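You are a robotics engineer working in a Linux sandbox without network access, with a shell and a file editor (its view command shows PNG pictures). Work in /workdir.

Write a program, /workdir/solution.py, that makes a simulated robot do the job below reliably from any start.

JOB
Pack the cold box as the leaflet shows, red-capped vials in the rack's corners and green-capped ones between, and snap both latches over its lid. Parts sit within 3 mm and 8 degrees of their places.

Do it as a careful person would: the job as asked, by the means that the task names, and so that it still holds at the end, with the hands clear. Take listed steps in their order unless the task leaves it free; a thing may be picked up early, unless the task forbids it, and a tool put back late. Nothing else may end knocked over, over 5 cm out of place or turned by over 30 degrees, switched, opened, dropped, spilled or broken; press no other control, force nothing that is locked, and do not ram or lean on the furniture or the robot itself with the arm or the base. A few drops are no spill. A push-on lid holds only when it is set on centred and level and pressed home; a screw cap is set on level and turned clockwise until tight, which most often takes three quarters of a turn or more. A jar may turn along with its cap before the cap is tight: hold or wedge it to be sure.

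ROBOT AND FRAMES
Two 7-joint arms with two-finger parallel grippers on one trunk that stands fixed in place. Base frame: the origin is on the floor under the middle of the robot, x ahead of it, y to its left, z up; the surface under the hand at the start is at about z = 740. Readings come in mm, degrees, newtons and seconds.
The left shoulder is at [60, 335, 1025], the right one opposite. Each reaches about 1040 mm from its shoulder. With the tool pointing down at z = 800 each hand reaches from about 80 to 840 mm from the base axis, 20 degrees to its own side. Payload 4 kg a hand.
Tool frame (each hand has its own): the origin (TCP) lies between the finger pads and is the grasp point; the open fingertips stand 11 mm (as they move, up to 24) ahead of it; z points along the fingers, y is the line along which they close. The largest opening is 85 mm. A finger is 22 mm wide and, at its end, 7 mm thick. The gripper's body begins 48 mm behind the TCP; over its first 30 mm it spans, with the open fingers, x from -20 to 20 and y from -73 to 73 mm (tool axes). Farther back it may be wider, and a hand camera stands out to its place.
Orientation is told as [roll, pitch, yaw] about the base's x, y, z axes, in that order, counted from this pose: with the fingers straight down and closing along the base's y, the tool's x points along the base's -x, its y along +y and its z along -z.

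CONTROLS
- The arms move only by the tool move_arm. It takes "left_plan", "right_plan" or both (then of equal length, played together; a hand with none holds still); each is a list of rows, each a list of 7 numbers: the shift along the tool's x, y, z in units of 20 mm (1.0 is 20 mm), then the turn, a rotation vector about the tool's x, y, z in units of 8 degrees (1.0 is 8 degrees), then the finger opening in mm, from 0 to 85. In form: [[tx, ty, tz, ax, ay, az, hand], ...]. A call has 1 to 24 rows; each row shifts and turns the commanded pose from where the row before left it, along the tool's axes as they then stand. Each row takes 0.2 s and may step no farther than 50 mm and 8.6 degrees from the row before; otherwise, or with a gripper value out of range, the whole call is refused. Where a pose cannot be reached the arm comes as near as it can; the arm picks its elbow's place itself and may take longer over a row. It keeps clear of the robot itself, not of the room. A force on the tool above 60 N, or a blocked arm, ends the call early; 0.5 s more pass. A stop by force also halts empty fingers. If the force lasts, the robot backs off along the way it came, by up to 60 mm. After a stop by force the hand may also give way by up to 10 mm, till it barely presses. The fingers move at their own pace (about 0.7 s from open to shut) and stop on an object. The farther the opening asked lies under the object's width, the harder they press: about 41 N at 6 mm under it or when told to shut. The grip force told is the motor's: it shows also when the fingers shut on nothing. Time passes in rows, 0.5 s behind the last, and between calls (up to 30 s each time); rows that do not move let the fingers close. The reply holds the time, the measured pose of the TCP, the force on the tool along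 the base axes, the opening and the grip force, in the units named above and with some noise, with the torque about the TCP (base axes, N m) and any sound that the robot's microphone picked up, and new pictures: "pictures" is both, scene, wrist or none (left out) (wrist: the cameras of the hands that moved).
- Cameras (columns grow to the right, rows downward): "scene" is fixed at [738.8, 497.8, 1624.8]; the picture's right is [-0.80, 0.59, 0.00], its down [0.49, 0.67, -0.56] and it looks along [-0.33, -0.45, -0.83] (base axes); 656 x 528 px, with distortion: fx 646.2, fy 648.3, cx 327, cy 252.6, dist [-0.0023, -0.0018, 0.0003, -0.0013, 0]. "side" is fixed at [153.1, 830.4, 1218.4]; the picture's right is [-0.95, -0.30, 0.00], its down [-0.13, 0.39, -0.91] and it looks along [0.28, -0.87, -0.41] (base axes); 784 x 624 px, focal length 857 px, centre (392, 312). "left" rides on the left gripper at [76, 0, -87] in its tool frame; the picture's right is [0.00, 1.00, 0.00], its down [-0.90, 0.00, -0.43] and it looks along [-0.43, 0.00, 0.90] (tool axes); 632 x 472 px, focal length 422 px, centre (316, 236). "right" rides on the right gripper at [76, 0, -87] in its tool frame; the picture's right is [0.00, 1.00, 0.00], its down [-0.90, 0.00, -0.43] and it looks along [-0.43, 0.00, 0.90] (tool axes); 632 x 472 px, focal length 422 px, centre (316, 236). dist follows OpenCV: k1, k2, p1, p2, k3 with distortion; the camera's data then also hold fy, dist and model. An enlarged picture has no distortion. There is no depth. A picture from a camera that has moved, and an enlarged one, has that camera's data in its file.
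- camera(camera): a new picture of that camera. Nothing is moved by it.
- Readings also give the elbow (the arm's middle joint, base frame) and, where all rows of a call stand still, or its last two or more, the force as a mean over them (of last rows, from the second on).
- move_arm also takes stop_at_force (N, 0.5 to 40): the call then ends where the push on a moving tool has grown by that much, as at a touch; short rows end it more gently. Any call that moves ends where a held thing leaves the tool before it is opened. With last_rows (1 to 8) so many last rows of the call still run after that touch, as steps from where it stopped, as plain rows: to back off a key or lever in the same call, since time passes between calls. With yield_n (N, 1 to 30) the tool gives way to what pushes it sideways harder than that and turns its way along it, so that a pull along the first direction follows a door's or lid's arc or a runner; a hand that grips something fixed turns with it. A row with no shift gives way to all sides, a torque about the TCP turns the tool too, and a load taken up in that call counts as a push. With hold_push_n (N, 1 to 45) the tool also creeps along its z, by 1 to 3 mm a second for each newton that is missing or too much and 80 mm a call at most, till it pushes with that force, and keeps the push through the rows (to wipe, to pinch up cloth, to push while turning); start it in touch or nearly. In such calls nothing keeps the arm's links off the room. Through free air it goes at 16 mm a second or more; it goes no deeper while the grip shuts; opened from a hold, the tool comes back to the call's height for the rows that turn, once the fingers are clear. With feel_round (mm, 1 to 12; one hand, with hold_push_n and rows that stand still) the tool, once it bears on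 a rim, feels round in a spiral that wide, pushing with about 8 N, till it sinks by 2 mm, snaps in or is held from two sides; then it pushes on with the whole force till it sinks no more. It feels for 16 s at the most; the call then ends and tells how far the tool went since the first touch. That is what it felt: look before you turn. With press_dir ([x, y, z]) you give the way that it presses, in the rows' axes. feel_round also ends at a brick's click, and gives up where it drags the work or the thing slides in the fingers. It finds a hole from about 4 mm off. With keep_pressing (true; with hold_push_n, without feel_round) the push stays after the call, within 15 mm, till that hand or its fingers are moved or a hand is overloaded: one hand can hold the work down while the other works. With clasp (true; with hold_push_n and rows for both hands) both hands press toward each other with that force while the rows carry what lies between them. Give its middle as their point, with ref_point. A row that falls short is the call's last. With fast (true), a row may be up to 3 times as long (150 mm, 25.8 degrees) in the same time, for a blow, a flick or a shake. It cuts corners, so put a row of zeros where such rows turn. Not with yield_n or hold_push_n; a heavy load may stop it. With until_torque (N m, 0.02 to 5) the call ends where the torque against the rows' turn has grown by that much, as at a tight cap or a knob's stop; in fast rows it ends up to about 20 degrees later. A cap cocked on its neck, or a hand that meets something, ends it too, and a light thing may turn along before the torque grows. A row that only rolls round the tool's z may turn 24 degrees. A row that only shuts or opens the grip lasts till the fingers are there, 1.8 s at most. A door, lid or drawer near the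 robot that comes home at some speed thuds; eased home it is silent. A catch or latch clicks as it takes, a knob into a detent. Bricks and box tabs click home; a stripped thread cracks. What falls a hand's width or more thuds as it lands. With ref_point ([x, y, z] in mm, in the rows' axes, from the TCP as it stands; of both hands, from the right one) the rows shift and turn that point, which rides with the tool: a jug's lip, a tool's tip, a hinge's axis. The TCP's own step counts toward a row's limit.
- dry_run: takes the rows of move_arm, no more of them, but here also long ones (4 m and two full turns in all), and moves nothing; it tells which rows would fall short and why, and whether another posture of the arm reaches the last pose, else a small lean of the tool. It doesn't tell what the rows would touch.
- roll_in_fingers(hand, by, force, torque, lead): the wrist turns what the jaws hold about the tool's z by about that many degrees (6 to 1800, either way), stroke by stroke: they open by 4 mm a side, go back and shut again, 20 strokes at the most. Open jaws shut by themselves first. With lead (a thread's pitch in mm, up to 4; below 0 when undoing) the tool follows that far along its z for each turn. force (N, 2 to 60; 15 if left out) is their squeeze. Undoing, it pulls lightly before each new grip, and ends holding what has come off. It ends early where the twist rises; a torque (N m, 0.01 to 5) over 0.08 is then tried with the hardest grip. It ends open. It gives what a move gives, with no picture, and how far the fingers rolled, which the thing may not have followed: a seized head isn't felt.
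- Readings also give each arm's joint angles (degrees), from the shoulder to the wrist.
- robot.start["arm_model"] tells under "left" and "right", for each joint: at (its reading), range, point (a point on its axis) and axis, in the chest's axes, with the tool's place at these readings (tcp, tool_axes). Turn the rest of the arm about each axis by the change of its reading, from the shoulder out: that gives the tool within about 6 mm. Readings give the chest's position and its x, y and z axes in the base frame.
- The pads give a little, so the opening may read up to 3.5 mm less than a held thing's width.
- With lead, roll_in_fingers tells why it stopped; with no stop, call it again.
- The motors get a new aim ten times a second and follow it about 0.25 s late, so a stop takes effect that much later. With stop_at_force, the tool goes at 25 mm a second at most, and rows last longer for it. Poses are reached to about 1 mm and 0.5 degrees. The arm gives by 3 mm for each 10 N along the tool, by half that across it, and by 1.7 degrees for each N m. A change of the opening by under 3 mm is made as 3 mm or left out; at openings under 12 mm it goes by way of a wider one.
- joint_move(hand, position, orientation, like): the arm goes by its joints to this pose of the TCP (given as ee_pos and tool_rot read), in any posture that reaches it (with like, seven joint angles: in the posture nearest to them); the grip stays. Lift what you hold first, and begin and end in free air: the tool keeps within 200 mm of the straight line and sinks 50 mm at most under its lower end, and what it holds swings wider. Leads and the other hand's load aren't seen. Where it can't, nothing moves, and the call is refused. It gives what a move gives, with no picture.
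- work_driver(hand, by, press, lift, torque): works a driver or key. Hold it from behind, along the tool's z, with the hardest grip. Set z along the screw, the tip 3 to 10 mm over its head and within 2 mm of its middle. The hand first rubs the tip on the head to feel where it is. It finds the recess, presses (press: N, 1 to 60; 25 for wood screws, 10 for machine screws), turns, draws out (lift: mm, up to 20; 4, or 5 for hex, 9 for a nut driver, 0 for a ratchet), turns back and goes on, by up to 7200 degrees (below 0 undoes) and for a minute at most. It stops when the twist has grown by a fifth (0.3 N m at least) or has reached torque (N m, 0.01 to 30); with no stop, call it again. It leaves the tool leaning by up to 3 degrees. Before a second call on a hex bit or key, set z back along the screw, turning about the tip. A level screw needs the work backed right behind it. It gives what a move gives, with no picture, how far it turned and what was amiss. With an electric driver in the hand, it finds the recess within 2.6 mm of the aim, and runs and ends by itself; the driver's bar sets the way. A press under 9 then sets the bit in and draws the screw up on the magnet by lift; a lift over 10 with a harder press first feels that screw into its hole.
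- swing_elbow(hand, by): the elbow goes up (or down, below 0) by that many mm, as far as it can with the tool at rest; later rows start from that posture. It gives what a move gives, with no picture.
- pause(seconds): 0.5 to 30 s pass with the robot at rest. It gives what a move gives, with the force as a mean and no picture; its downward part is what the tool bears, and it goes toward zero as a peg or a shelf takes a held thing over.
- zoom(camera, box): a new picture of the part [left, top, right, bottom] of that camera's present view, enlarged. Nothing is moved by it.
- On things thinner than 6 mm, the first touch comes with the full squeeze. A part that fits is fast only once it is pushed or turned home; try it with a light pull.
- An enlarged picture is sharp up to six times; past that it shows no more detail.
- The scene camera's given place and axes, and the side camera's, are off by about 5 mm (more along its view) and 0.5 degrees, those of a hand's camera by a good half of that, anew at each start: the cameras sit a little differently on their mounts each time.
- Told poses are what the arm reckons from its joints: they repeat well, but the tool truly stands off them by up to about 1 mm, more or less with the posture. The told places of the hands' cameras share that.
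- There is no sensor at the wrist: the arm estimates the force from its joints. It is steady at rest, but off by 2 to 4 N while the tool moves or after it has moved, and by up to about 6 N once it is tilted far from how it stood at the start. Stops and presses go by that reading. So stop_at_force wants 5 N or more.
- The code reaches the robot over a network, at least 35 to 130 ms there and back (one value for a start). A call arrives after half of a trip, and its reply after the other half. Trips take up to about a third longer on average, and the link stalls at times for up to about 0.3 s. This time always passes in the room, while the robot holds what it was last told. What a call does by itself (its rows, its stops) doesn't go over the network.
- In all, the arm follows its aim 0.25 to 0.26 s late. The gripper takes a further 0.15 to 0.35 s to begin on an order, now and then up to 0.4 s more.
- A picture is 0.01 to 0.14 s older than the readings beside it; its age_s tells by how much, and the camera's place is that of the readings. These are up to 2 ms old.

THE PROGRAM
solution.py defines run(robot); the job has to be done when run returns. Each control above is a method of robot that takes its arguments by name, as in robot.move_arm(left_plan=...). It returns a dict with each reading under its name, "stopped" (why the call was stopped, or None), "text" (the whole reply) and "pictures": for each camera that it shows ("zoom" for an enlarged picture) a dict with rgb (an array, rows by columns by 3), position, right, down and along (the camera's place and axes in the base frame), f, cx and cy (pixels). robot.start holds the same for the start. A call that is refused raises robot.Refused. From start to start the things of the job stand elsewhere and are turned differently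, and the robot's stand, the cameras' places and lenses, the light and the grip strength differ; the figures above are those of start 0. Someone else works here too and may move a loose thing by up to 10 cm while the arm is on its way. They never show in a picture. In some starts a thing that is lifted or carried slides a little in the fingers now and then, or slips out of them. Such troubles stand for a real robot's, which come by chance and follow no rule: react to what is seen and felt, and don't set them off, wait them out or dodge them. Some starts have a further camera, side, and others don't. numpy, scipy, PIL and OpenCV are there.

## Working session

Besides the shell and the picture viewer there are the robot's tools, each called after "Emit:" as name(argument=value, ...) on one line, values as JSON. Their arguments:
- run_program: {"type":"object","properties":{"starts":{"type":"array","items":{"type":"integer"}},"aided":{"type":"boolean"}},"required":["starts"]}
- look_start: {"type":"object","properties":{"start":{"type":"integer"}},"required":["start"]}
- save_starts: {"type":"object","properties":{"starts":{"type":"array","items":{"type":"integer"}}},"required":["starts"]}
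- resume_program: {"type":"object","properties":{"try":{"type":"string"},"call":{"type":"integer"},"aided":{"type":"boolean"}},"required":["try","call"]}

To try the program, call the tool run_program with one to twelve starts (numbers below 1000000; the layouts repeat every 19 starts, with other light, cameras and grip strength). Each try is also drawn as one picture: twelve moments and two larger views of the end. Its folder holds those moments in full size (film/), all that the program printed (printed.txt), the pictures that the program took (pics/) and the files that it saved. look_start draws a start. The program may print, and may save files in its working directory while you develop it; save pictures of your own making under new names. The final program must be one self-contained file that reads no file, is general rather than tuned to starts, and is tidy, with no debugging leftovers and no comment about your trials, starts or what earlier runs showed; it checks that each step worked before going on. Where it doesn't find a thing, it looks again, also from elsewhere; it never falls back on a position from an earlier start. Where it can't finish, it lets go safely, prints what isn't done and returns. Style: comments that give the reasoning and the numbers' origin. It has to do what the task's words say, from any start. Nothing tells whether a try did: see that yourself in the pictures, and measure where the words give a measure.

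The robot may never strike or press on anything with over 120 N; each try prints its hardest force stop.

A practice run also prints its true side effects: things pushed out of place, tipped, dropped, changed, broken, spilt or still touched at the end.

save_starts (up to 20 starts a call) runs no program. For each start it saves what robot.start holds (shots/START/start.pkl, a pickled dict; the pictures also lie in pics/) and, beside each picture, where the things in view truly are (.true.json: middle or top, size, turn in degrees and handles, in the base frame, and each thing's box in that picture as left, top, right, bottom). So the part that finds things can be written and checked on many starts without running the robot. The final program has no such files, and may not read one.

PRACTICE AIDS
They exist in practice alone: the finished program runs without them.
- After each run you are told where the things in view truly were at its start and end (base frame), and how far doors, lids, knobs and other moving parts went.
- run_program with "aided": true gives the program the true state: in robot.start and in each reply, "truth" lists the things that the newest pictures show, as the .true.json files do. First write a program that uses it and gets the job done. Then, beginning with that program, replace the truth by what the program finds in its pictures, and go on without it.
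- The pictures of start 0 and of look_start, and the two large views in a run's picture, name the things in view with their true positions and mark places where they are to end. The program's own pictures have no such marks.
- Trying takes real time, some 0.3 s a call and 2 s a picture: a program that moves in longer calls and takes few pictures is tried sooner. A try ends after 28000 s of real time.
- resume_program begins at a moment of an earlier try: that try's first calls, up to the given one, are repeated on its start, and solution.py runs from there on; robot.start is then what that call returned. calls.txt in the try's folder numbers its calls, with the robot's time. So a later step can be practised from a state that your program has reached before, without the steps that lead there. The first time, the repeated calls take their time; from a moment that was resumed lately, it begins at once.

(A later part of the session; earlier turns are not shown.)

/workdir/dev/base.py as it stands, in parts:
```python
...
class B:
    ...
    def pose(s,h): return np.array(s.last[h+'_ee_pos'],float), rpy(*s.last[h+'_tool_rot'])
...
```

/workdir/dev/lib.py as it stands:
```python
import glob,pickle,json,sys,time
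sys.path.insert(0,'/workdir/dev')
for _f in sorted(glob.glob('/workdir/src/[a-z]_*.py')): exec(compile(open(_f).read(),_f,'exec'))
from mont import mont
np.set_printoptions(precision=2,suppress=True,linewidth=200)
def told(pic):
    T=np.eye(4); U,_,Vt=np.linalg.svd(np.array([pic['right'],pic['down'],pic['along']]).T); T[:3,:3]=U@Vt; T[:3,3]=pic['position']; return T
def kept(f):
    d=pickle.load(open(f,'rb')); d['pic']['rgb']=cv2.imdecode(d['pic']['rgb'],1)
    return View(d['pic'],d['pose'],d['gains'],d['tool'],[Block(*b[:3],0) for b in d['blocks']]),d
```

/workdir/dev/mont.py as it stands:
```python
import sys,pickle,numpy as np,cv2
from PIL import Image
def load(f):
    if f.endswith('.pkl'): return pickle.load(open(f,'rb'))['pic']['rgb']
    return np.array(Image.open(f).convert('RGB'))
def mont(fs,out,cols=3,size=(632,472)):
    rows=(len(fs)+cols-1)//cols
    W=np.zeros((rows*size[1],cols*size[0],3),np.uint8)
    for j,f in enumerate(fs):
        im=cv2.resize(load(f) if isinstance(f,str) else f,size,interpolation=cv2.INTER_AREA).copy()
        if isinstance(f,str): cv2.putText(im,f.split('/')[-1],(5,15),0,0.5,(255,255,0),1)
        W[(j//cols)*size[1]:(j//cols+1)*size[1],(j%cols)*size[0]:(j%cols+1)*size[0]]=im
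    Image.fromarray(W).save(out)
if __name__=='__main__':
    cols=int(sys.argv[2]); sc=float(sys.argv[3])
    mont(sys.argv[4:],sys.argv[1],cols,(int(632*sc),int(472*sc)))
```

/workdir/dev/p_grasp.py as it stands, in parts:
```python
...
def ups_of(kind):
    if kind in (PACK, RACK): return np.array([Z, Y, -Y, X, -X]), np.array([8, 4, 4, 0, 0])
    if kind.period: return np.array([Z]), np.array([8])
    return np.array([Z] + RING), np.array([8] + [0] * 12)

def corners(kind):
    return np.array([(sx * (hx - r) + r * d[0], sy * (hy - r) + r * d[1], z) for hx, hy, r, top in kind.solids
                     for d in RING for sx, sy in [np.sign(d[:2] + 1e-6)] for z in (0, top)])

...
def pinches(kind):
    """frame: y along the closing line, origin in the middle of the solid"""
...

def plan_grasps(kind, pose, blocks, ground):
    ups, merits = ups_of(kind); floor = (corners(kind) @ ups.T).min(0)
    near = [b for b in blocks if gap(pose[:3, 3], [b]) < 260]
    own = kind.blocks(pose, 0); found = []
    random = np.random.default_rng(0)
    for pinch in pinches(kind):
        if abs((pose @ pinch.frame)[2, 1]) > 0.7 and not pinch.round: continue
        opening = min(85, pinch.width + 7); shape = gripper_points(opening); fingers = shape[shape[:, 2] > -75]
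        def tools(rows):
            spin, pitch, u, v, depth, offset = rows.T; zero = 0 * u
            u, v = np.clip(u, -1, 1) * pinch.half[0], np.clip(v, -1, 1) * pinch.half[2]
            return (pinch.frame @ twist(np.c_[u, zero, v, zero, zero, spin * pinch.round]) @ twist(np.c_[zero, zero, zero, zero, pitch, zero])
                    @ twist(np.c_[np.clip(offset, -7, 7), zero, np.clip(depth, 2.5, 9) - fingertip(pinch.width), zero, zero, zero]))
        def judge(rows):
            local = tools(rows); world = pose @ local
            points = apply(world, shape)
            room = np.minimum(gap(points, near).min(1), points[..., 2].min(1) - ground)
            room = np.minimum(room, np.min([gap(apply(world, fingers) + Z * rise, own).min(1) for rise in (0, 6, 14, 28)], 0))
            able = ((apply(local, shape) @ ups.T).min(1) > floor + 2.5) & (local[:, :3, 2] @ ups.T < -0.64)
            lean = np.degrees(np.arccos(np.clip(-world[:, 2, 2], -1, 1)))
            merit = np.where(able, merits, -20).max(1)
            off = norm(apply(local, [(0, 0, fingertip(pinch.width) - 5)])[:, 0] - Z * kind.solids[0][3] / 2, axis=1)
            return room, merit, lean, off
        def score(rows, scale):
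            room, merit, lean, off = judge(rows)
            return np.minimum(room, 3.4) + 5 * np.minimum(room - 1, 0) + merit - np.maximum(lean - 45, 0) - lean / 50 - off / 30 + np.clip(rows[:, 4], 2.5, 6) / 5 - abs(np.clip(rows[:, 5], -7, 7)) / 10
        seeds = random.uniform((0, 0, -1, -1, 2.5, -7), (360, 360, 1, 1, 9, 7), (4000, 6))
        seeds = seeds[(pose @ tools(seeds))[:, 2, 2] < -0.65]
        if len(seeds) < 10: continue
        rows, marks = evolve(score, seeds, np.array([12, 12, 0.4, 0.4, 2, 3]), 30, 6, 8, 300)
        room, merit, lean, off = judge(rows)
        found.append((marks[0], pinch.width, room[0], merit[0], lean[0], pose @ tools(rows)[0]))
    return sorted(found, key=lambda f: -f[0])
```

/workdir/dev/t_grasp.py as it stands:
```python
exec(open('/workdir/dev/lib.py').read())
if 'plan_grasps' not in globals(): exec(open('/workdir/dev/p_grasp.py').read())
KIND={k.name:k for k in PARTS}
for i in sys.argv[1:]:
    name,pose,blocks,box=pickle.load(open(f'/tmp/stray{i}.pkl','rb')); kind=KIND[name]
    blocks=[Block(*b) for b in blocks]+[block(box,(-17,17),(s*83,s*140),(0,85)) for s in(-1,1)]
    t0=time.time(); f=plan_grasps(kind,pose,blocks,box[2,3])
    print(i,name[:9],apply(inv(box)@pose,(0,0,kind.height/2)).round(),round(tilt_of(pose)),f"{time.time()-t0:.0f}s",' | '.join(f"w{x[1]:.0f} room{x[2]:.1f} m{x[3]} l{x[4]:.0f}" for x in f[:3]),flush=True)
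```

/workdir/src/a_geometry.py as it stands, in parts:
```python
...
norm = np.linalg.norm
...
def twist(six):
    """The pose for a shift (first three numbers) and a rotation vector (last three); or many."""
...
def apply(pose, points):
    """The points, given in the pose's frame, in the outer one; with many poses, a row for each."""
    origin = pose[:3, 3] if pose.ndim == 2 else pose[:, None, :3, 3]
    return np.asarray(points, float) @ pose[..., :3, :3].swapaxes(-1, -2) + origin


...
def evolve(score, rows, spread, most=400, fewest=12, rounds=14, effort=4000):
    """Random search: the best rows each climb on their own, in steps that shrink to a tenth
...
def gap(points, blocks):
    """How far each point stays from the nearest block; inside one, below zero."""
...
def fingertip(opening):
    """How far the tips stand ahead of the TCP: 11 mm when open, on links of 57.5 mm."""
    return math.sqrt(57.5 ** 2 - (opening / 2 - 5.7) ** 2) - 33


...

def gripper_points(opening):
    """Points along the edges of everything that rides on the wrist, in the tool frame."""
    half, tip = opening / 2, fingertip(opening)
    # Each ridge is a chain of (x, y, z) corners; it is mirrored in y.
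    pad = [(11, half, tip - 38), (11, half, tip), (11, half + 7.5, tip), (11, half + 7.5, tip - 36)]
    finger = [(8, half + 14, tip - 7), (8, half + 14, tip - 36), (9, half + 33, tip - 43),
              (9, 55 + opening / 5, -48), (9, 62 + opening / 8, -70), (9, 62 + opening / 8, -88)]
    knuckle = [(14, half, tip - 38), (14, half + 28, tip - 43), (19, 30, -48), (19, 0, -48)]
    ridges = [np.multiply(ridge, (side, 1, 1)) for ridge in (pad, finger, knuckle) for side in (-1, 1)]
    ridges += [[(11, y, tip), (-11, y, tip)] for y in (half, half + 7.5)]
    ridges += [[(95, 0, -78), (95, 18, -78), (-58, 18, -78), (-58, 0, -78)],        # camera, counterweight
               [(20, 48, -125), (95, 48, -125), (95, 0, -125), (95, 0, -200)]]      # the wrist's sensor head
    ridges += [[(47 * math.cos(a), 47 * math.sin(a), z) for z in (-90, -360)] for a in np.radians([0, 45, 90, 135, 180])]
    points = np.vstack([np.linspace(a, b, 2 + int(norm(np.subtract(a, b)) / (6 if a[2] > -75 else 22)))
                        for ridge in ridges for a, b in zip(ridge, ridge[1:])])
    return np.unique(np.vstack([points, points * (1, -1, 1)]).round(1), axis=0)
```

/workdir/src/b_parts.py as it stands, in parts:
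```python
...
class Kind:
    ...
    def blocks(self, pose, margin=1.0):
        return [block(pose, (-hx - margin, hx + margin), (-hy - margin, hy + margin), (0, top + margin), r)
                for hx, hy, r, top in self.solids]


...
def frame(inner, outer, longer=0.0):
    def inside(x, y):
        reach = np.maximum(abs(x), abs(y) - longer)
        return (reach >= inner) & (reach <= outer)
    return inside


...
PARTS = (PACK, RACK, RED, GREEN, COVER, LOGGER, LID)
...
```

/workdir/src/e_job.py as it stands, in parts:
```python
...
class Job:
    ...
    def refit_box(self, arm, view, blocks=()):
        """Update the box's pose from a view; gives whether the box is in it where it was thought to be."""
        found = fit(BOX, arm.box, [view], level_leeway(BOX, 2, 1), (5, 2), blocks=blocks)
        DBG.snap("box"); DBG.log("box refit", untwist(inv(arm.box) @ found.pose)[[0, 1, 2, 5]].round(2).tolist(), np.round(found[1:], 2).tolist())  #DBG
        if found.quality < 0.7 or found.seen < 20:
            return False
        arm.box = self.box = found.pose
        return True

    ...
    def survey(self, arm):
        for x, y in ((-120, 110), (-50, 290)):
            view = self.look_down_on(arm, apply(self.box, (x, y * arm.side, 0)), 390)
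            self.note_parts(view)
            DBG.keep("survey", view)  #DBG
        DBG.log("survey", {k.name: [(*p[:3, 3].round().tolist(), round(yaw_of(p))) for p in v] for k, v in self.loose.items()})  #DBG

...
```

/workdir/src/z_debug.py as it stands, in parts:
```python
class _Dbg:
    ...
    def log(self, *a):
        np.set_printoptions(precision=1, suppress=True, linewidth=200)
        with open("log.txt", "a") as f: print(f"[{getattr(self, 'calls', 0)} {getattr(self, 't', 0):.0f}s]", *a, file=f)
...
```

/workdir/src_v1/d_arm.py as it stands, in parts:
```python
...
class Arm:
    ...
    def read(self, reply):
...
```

```bash
cd /workdir && python3 - <<'E'
p='src/a_geometry.py'; s=open(p).read()
i=s.index('def gripper_points')
s=s[:i]+'''def gripper_points(opening):
    """Points along the edges of everything that rides on the wrist, in the tool frame."""
    half, tip = opening / 2, fingertip(opening)
    # Each ridge is a chain of corners, mirrored in y, with so many points from one to the next.
    pad = [(11, half, tip - 38), (11, half, tip), (11, half + 7.5, tip), (11, half + 7.5, tip - 38)]
    finger = [(8, half + 14, tip - 7), (8, half + 14, tip - 36), (9, half + 33, tip - 43),
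              (9, 55 + opening / 5, -48), (9, 62 + opening / 8, -70), (9, 62 + opening / 8, -88)]
    knuckle = [(14, half + 28, tip - 43), (14, half, tip - 38), (19, 0, -48), (19, 30, -48)]
    ridges = [(np.multiply(ridge, (side, 1, 1)), 4) for ridge in (pad, finger, knuckle) for side in (-1, 1)]
    ridges += [([(11, y, tip), (-11, y, tip)], 4) for y in (half, half + 7.5)]
    ridges += [([(95, 18, -78), (-58, 18, -78)], 8),                        # camera and counterweight
               ([(20, 48, -125), (95, 48, -125), (95, 0, -200)], 3)]        # the wrist's sensor head
    ridges += [([(47 * math.cos(a), 47 * math.sin(a), z) for z in (-90, -360)], 6) for a in np.radians([20, 90, 160])]
    points = np.vstack([np.vstack([*np.linspace(ridge[:-1], ridge[1:], count, endpoint=False), ridge[-1]])
                        for ridge, count in ridges])
    return np.vstack([points, points * (1, -1, 1)])
'''
open(p,'w').write(s)
p='dev/p_grasp.py'; s=open(p).read()
i=s.index('def plan_grasps')
s=s[:i]+'''def plan_grasps(kind, pose, blocks, ground):
    ups, merits = ups_of(kind); floor = (corners(kind) @ ups.T).min(0)
    near = [b for b in blocks if gap(pose[:3, 3], [b]) < 260]
    own = kind.blocks(pose, 0); found = []
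    random = np.random.default_rng(0)
    for pinch in pinches(kind):
        if abs((pose @ pinch.frame)[2, 1]) > 0.7 and not pinch.round: continue
        wide = min(85, pinch.width + 30)
        shut = gripper_points(pinch.width); parting = gripper_points(wide) - shut; fingers = shut[:, 2] > -45
        low = np.array([-1e3, -1e3, -pinch.half[0], -pinch.half[2], 2.5, -7, -25, -10, 0.1])
        high = np.array([1e3, 1e3, pinch.half[0], pinch.half[2], 9, 7, 25, 10, 1])
        def tools(rows):
            spin, pitch, u, v, depth, offset, skew, aside, _ = rows.clip(low, high).T; zero = 0 * u
            local = (pinch.frame @ twist(np.c_[u, zero, v, zero, zero, spin * pinch.round]) @ twist(np.c_[zero, zero, zero, zero, pitch, zero])
                    @ twist(np.c_[offset, zero, depth - fingertip(pinch.width), zero, zero, zero]))
            return local, pose @ local @ twist(np.c_[zero, aside, zero, zero, zero, skew])
        def judge(rows):
            local, world = tools(rows)
            opened = apply(world, shut + parting * rows[:, 8, None, None].clip(0.1, 1))
            points = np.hstack([opened, apply(world, shut[fingers])])
            room = np.minimum(gap(points, near).min(1), points[..., 2].min(1) - ground)
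            play = np.min([gap(opened[:, fingers] + Z * rise, own).min(1) for rise in (0, 6, 14, 28)], 0)
            able = ((apply(local, shut) @ ups.T).min(1) > floor + 2.5) & (local[:, :3, 2] @ ups.T < -0.64)
            lean = np.degrees(np.arccos(np.clip(-world[:, 2, 2], -1, 1)))
            merit = np.where(able, merits, -20).max(1)
            off = norm(apply(local, [(0, 0, fingertip(pinch.width) - 5)])[:, 0] - Z * kind.solids[0][3] / 2, axis=1)
            return np.minimum(room, play), merit, lean, off
        def score(rows, scale):
            room, merit, lean, off = judge(rows); rows = rows.clip(low, high)
            return (np.minimum(room, 4) + 5 * np.minimum(room - 1, 0) + merit - np.maximum(lean - 45, 0) - lean / 50 - off / 30 + np.minimum(rows[:, 4], 6) / 5
                    - abs(rows[:, 5:]) @ (0.1, 0.1, 0.25, 0.5))
        seeds = random.uniform(low, high, (4000, 9))
        seeds = seeds[tools(seeds)[1][:, 2, 2] < -0.65]
        if len(seeds) < 10: continue
        rows, marks = evolve(score, seeds, np.array([12, 12, 5, 5, 2, 3, 8, 3, 0.2]), 24, 4, 12, 300)
        room, merit, lean, off = judge(rows)
        r = rows[0].clip(low, high)
        found.append((marks[0], pinch.width, room[0], merit[0], lean[0], r[6], r[7], r[8] * (wide - pinch.width)))
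    return sorted(found, key=lambda f: -f[0])
'''
open(p,'w').write(s)
E
sed -i 's/l{x\[4\]:.0f}"/l{x[4]:.0f} sk{x[5]:.0f} as{x[6]:.0f} o+{x[7]:.0f}"/' dev/t_grasp.py
export OMP_NUM_THREADS=1 OPENBLAS_NUM_THREADS=1; python3 dev/t_grasp.py 0 1 3 8 11 20 21 24 > /tmp/a.txt 2>&1 & python3 dev/t_grasp.py 4 5 7 12 16 37 38 35 28; wait; cat /tmp/a.txt
```

```text
4 coolant p [-73. 192.  34.] 0 8s w19 room4.2 m8 l0 sk-0 as0 o+9 | w19 room4.7 m8 l0 sk-0 as0 o+12 | w15 room4.0 m8 l0 sk0 as-0 o+23
5 coolant p [-1. -4. 24.] 90 13s w15 room-0.7 m0 l4 sk1 as-4 o+5 | w56 room-2.2 m0 l25 sk-24 as5 o+3 | w56 room-2.9 m0 l7 sk-23 as-3 o+6
7 coolant p [-20.  19.  65.] 86 12s w56 room1.5 m0 l19 sk-25 as7 o+21 | w56 room1.4 m0 l13 sk-25 as-8 o+23 | w15 room-0.9 m0 l5 sk3 as3 o+4
12 coolant p [  4. -24.  58.] 90 13s w56 room4.0 m4 l0 sk-0 as-0 o+9 | w56 room4.1 m4 l1 sk-0 as-0 o+9 | w19 room4.4 m4 l1 sk-0 as-0 o+9
16 coolant p [ -7. -22.  58.] 90 13s w56 room2.6 m4 l0 sk0 as-0 o+5 | w56 room2.9 m4 l5 sk-0 as0 o+6 | w15 room1.3 m4 l17 sk0 as-0 o+8
37 coolant p [  5. -20.  58.] 90 14s w56 room4.1 m4 l0 sk0 as0 o+11 | w19 room4.4 m4 l0 sk0 as0 o+9 | w56 room4.0 m4 l1 sk0 as0 o+8
38 vial rack [-39.   4. 141.] 19 10s w16 room4.0 m8 l2 sk0 as-0 o+10 | w79 room2.6 m8 l18 sk-0 as0 o+6 | w79 room2.6 m8 l16 sk-0 as-0 o+6
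35 temperatu [-25. -31. 104.] 15 2s w46 room4.1 m8 l12 sk0 as-0 o+8
28 inner cov [  7.  46. 121.] 0 2s w54 room4.0 m8 l0 sk-0 as-0 o+15
0 red-cappe [  0. -13.  44.] 91 11s w38 room3.0 m0 l1 sk23 as0 o+10 | w30 room3.0 m0 l9 sk18 as-0 o+24 | w30 room3.5 m0 l7 sk21 as1 o+26
1 red-cappe [ -3. -23.  43.] 92 10s w38 room0.9 m0 l2 sk18 as1 o+7 | w38 room0.8 m0 l3 sk18 as0 o+8 | w30 room0.8 m0 l12 sk17 as1 o+24
3 red-cappe [ -2. -23.  43.] 92 9s w16 room1.4 m0 l10 sk-16 as0 o+9 | w30 room1.0 m0 l11 sk18 as0 o+25 | w38 room0.7 m0 l2 sk17 as-0 o+7
8 red-cappe [28. 28. 51.] 48 10s w16 room-3.4 m8 l2 sk-6 as2 o+5 | w38 room-3.0 m0 l42 sk2 as10 o+23 | w38 room-3.0 m0 l42 sk-0 as-10 o+23
11 red-cappe [ 24. -28.  42.] 92 9s w16 room-1.9 m0 l17 sk8 as-2 o+3 | w30 room-3.0 m0 l20 sk-17 as7 o+3 | w30 room-3.3 m0 l14 sk-16 as-6 o+3
20 green-cap [-63. 106.   7.] 91 11s w30 room1.3 m0 l45 sk-4 as-0 o+21 | w30 room1.1 m0 l45 sk-3 as0 o+22 | w38 room0.9 m0 l45 sk-4 as3 o+13
21 green-cap [-18.  10.  44.] 61 11s w16 room-2.0 m8 l16 sk-9 as-0 o+3 | w15 room-3.0 m8 l11 sk-12 as5 o+17 | w30 room-7.7 m0 l36 sk6 as2 o+3
24 red-cappe [ 24. -15.  43.] 78 12s w16 room-0.0 m0 l11 sk-3 as3 o+7 | w15 room-0.4 m0 l16 sk-3 as-1 o+3 | w30 room-7.6 m0 l24 sk4 as-3 o+19
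```

```bash
cd /workdir && python3 - <<'E'
exec(open('/workdir/dev/lib.py').read())
ims=[]
for r,k in (('014_start2',2),('015_start11',3),('015_start9',3),('014_start7',1),('015_start21',-1),('015_start17',3)):
    f=sorted(glob.glob(f'runs/{r}/v*survey.pkl'))[k]; v,d=kept(f)
    smooth=cv2.GaussianBlur(v.rgb,(0,0),1.5); hue,sat,val=cv2.cvtColor(smooth,cv2.COLOR_RGB2HSV).transpose(2,0,1)
    slope=cv2.morphologyEx(val,cv2.MORPH_GRADIENT,np.ones((5,5)))/val
    m=(abs(hue-186)<12)&(sat>0.18)
    ims+=[v.picture['rgb'],np.dstack([m,m&(slope<0.12),m&(slope<0.07)]).astype(np.uint8)*255]
mont(ims,'/tmp/m.png',4,(480,358))
E
```

```text
(no output)
```

View /tmp/m.png

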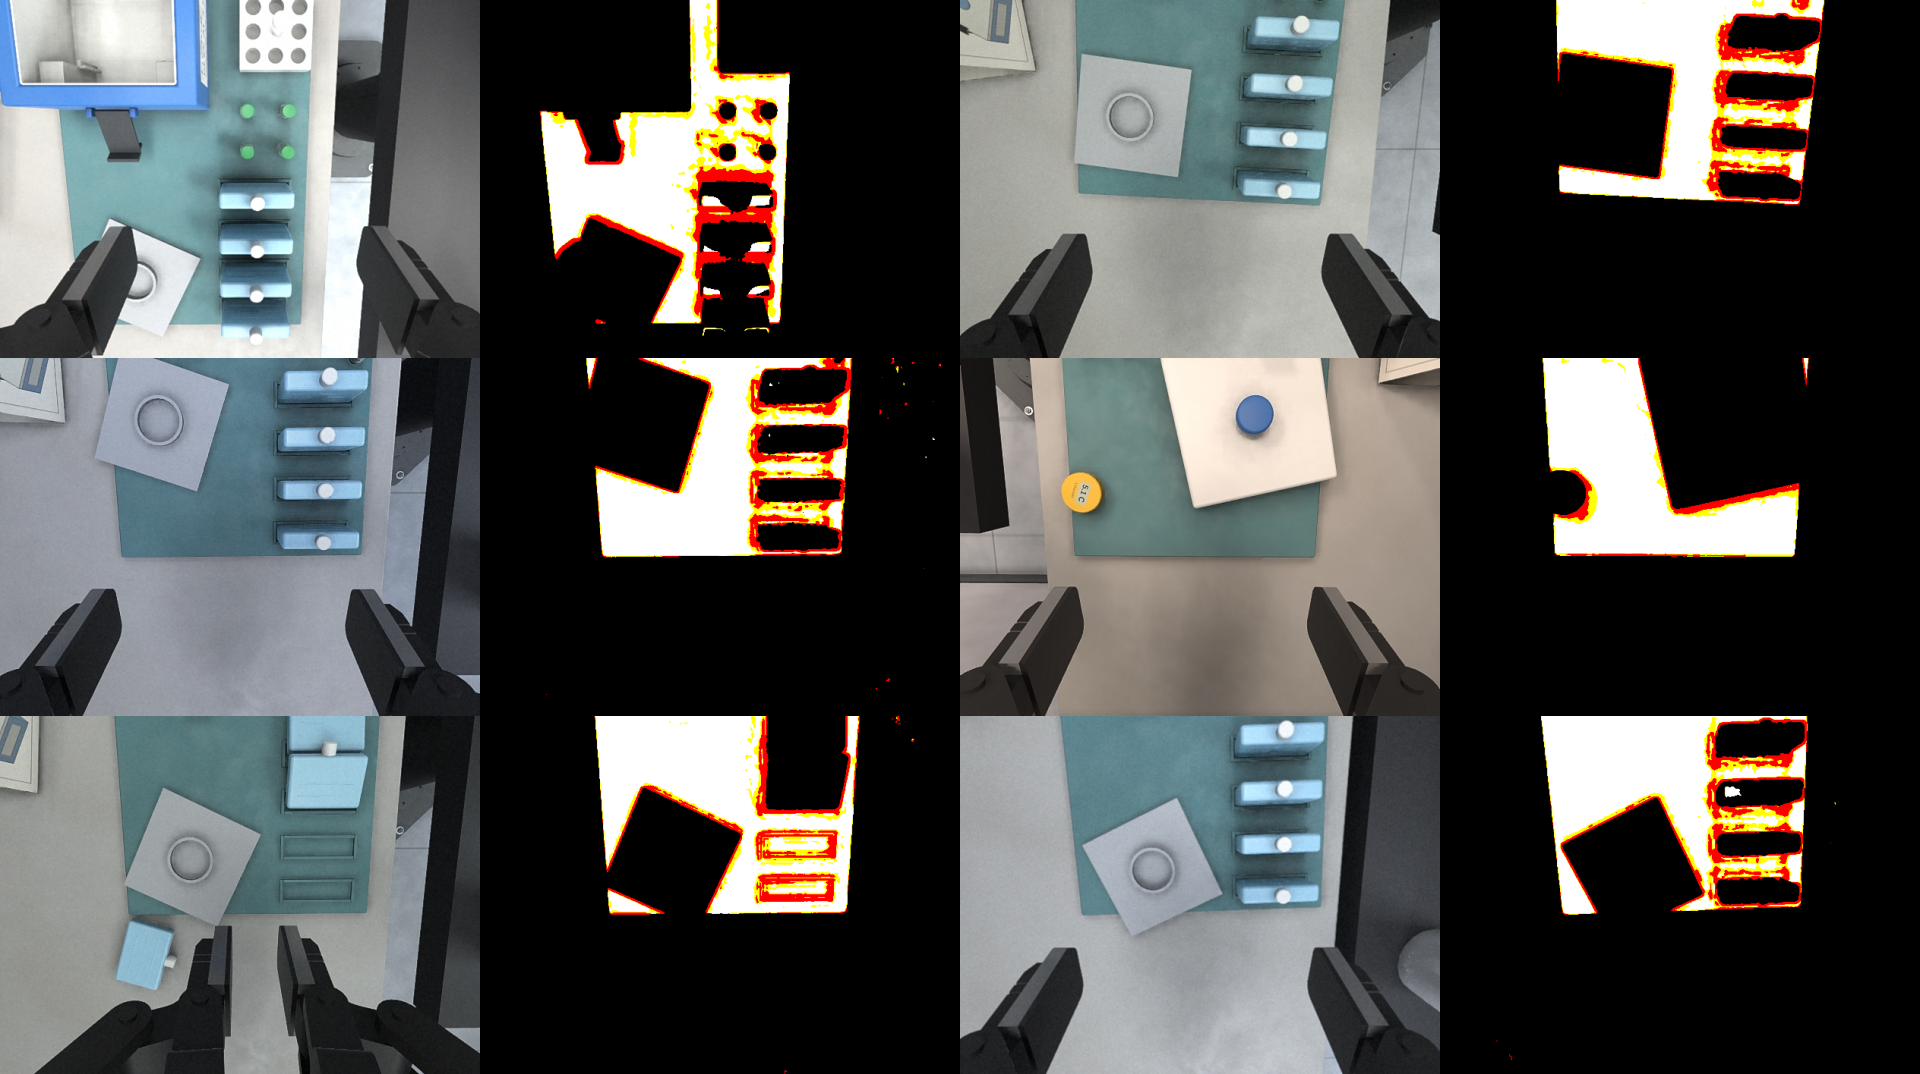

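```bash
cd /workdir && cat > dev/t_placed.py <<'E'
exec(open('/workdir/dev/lib.py').read())
import re,collections
KIND={k.name:k for k in PARTS}
for r in sorted(glob.glob('runs/01[45]_*')):
    L=open(r+'/log.txt').read().split('\n')
    sv=[l for l in L if ' survey ' in l]; d=eval(sv[1].split(' survey ')[1])
    cnt=[len(v) for v in d.values()]
    rf=[eval(l[l.rindex('['):]) for l in L if 'box refit' in l]
    print(r[5:],cnt,'surveys',len(sv),'grasp',sum(' grasp ' in l for l in L),'grasped',sum(' grasped ' in l for l in L),'refit min',min(x[0] for x in rf),min(x[1] for x in rf),'pick',min(eval(l[l.rindex('['):])[0] for l in L if ' pick ' in l))
E
python3 dev/t_placed.py; python3 - <<'E'
import glob,re,collections,numpy as np
st=collections.defaultdict(list)
for r in sorted(glob.glob('/workdir/runs/01[45]_*')):
    for l in open(r+'/log.txt'):
        if ' grasp ' in l: k=l.split(' grasp ')[1].split(' [')[0]
        if ' placed ' in l: st[k].append(eval(l[l.rindex('['):]))
for k,v in st.items(): v=np.array(v); print(k,len(v),np.sort(v[:,0])[:6],np.sort(v[:,1])[:3])
E
```

```text
014_start10 [4, 1, 4, 4, 1, 1, 1] surveys 2 grasp 16 grasped 16 refit min 0.93 40.0 pick 0.69
014_start2 [4, 1, 4, 4, 1, 1, 1] surveys 2 grasp 17 grasped 16 refit min 1.0 40.0 pick 0.08
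014_start3 [4, 1, 4, 4, 1, 1, 1] surveys 2 grasp 16 grasped 16 refit min 1.0 39.0 pick 0.75
014_start4 [4, 1, 4, 4, 1, 1, 1] surveys 3 grasp 17 grasped 17 refit min 1.0 38.0 pick 0.59
014_start5 [4, 1, 4, 4, 1, 1, 1] surveys 2 grasp 16 grasped 16 refit min 0.9 37.0 pick 0.64
014_start6 [4, 1, 4, 4, 1, 1, 1] surveys 6 grasp 10 grasped 10 refit min 1.0 42.0 pick 0.83
014_start7 [4, 1, 4, 4, 1, 1, 1] surveys 2 grasp 17 grasped 12 refit min 1.0 40.0 pick 0.0
014_start8 [4, 1, 4, 4, 1, 1, 1] surveys 2 grasp 17 grasped 16 refit min 1.0 40.0 pick 0.09
015_start11 [4, 1, 4, 4, 1, 1, 1] surveys 2 grasp 16 grasped 16 refit min 1.0 42.0 pick 0.81
015_start12 [4, 1, 4, 4, 1, 1, 1] surveys 2 grasp 16 grasped 16 refit min 0.83 34.0 pick 0.54
015_start13 [4, 1, 4, 4, 1, 1, 1] surveys 2 grasp 16 grasped 16 refit min 1.0 42.0 pick 0.72
015_start14 [4, 1, 4, 4, 1, 1, 1] surveys 2 grasp 14 grasped 14 refit min 1.0 37.0 pick 0.79
015_start15 [4, 1, 4, 4, 1, 1, 1] surveys 3 grasp 17 grasped 17 refit min 1.0 42.0 pick 0.61
015_start16 [4, 1, 4, 4, 1, 1, 1] surveys 2 grasp 16 grasped 16 refit min 1.0 43.0 pick 0.63
015_start17 [4, 1, 4, 4, 1, 1, 1] surveys 3 grasp 17 grasped 17 refit min 0.98 38.0 pick 0.6
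015_start18 [4, 1, 4, 4, 1, 1, 1] surveys 2 grasp 17 grasped 17 refit min 0.98 40.0 pick 0.68
015_start19 [4, 1, 4, 4, 1, 1, 1] surveys 3 grasp 17 grasped 17 refit min 1.0 42.0 pick 0.71
015_start20 [4, 1, 4, 4, 1, 1, 1] surveys 2 grasp 16 grasped 16 refit min 1.0 38.0 pick 0.72
015_start21 [4, 1, 4, 4, 1, 1, 1] surveys 5 grasp 2 grasped 2 refit min 1.0 42.0 pick 0.84
015_start9 [4, 1, 4, 4, 1, 1, 1] surveys 2 grasp 16 grasped 16 refit min 1.0 42.0 pick 0.61
coolant pack 77 [0.45 0.67 0.67 0.68 0.68 0.69] [20. 20. 20.]
vial rack 19 [0.8  0.81 0.82 0.82 0.82 0.84] [202. 207. 210.]
red-capped vial 75 [0.56 0.64 0.64 0.64 0.67 0.69] [20. 23. 23.]
green-capped vial 71 [0.5  0.5  0.5  0.51 0.53 0.53] [18. 18. 18.]
inner cover 17 [0.85 0.87 0.89 0.89 0.91 0.93] [113. 128. 133.]
temperature logger 16 [1. 1. 1. 1. 1. 1.] [42. 42. 42.]
lid 16 [0.91 0.94 0.97 0.97 0.97 0.97] [83. 84. 86.]
```

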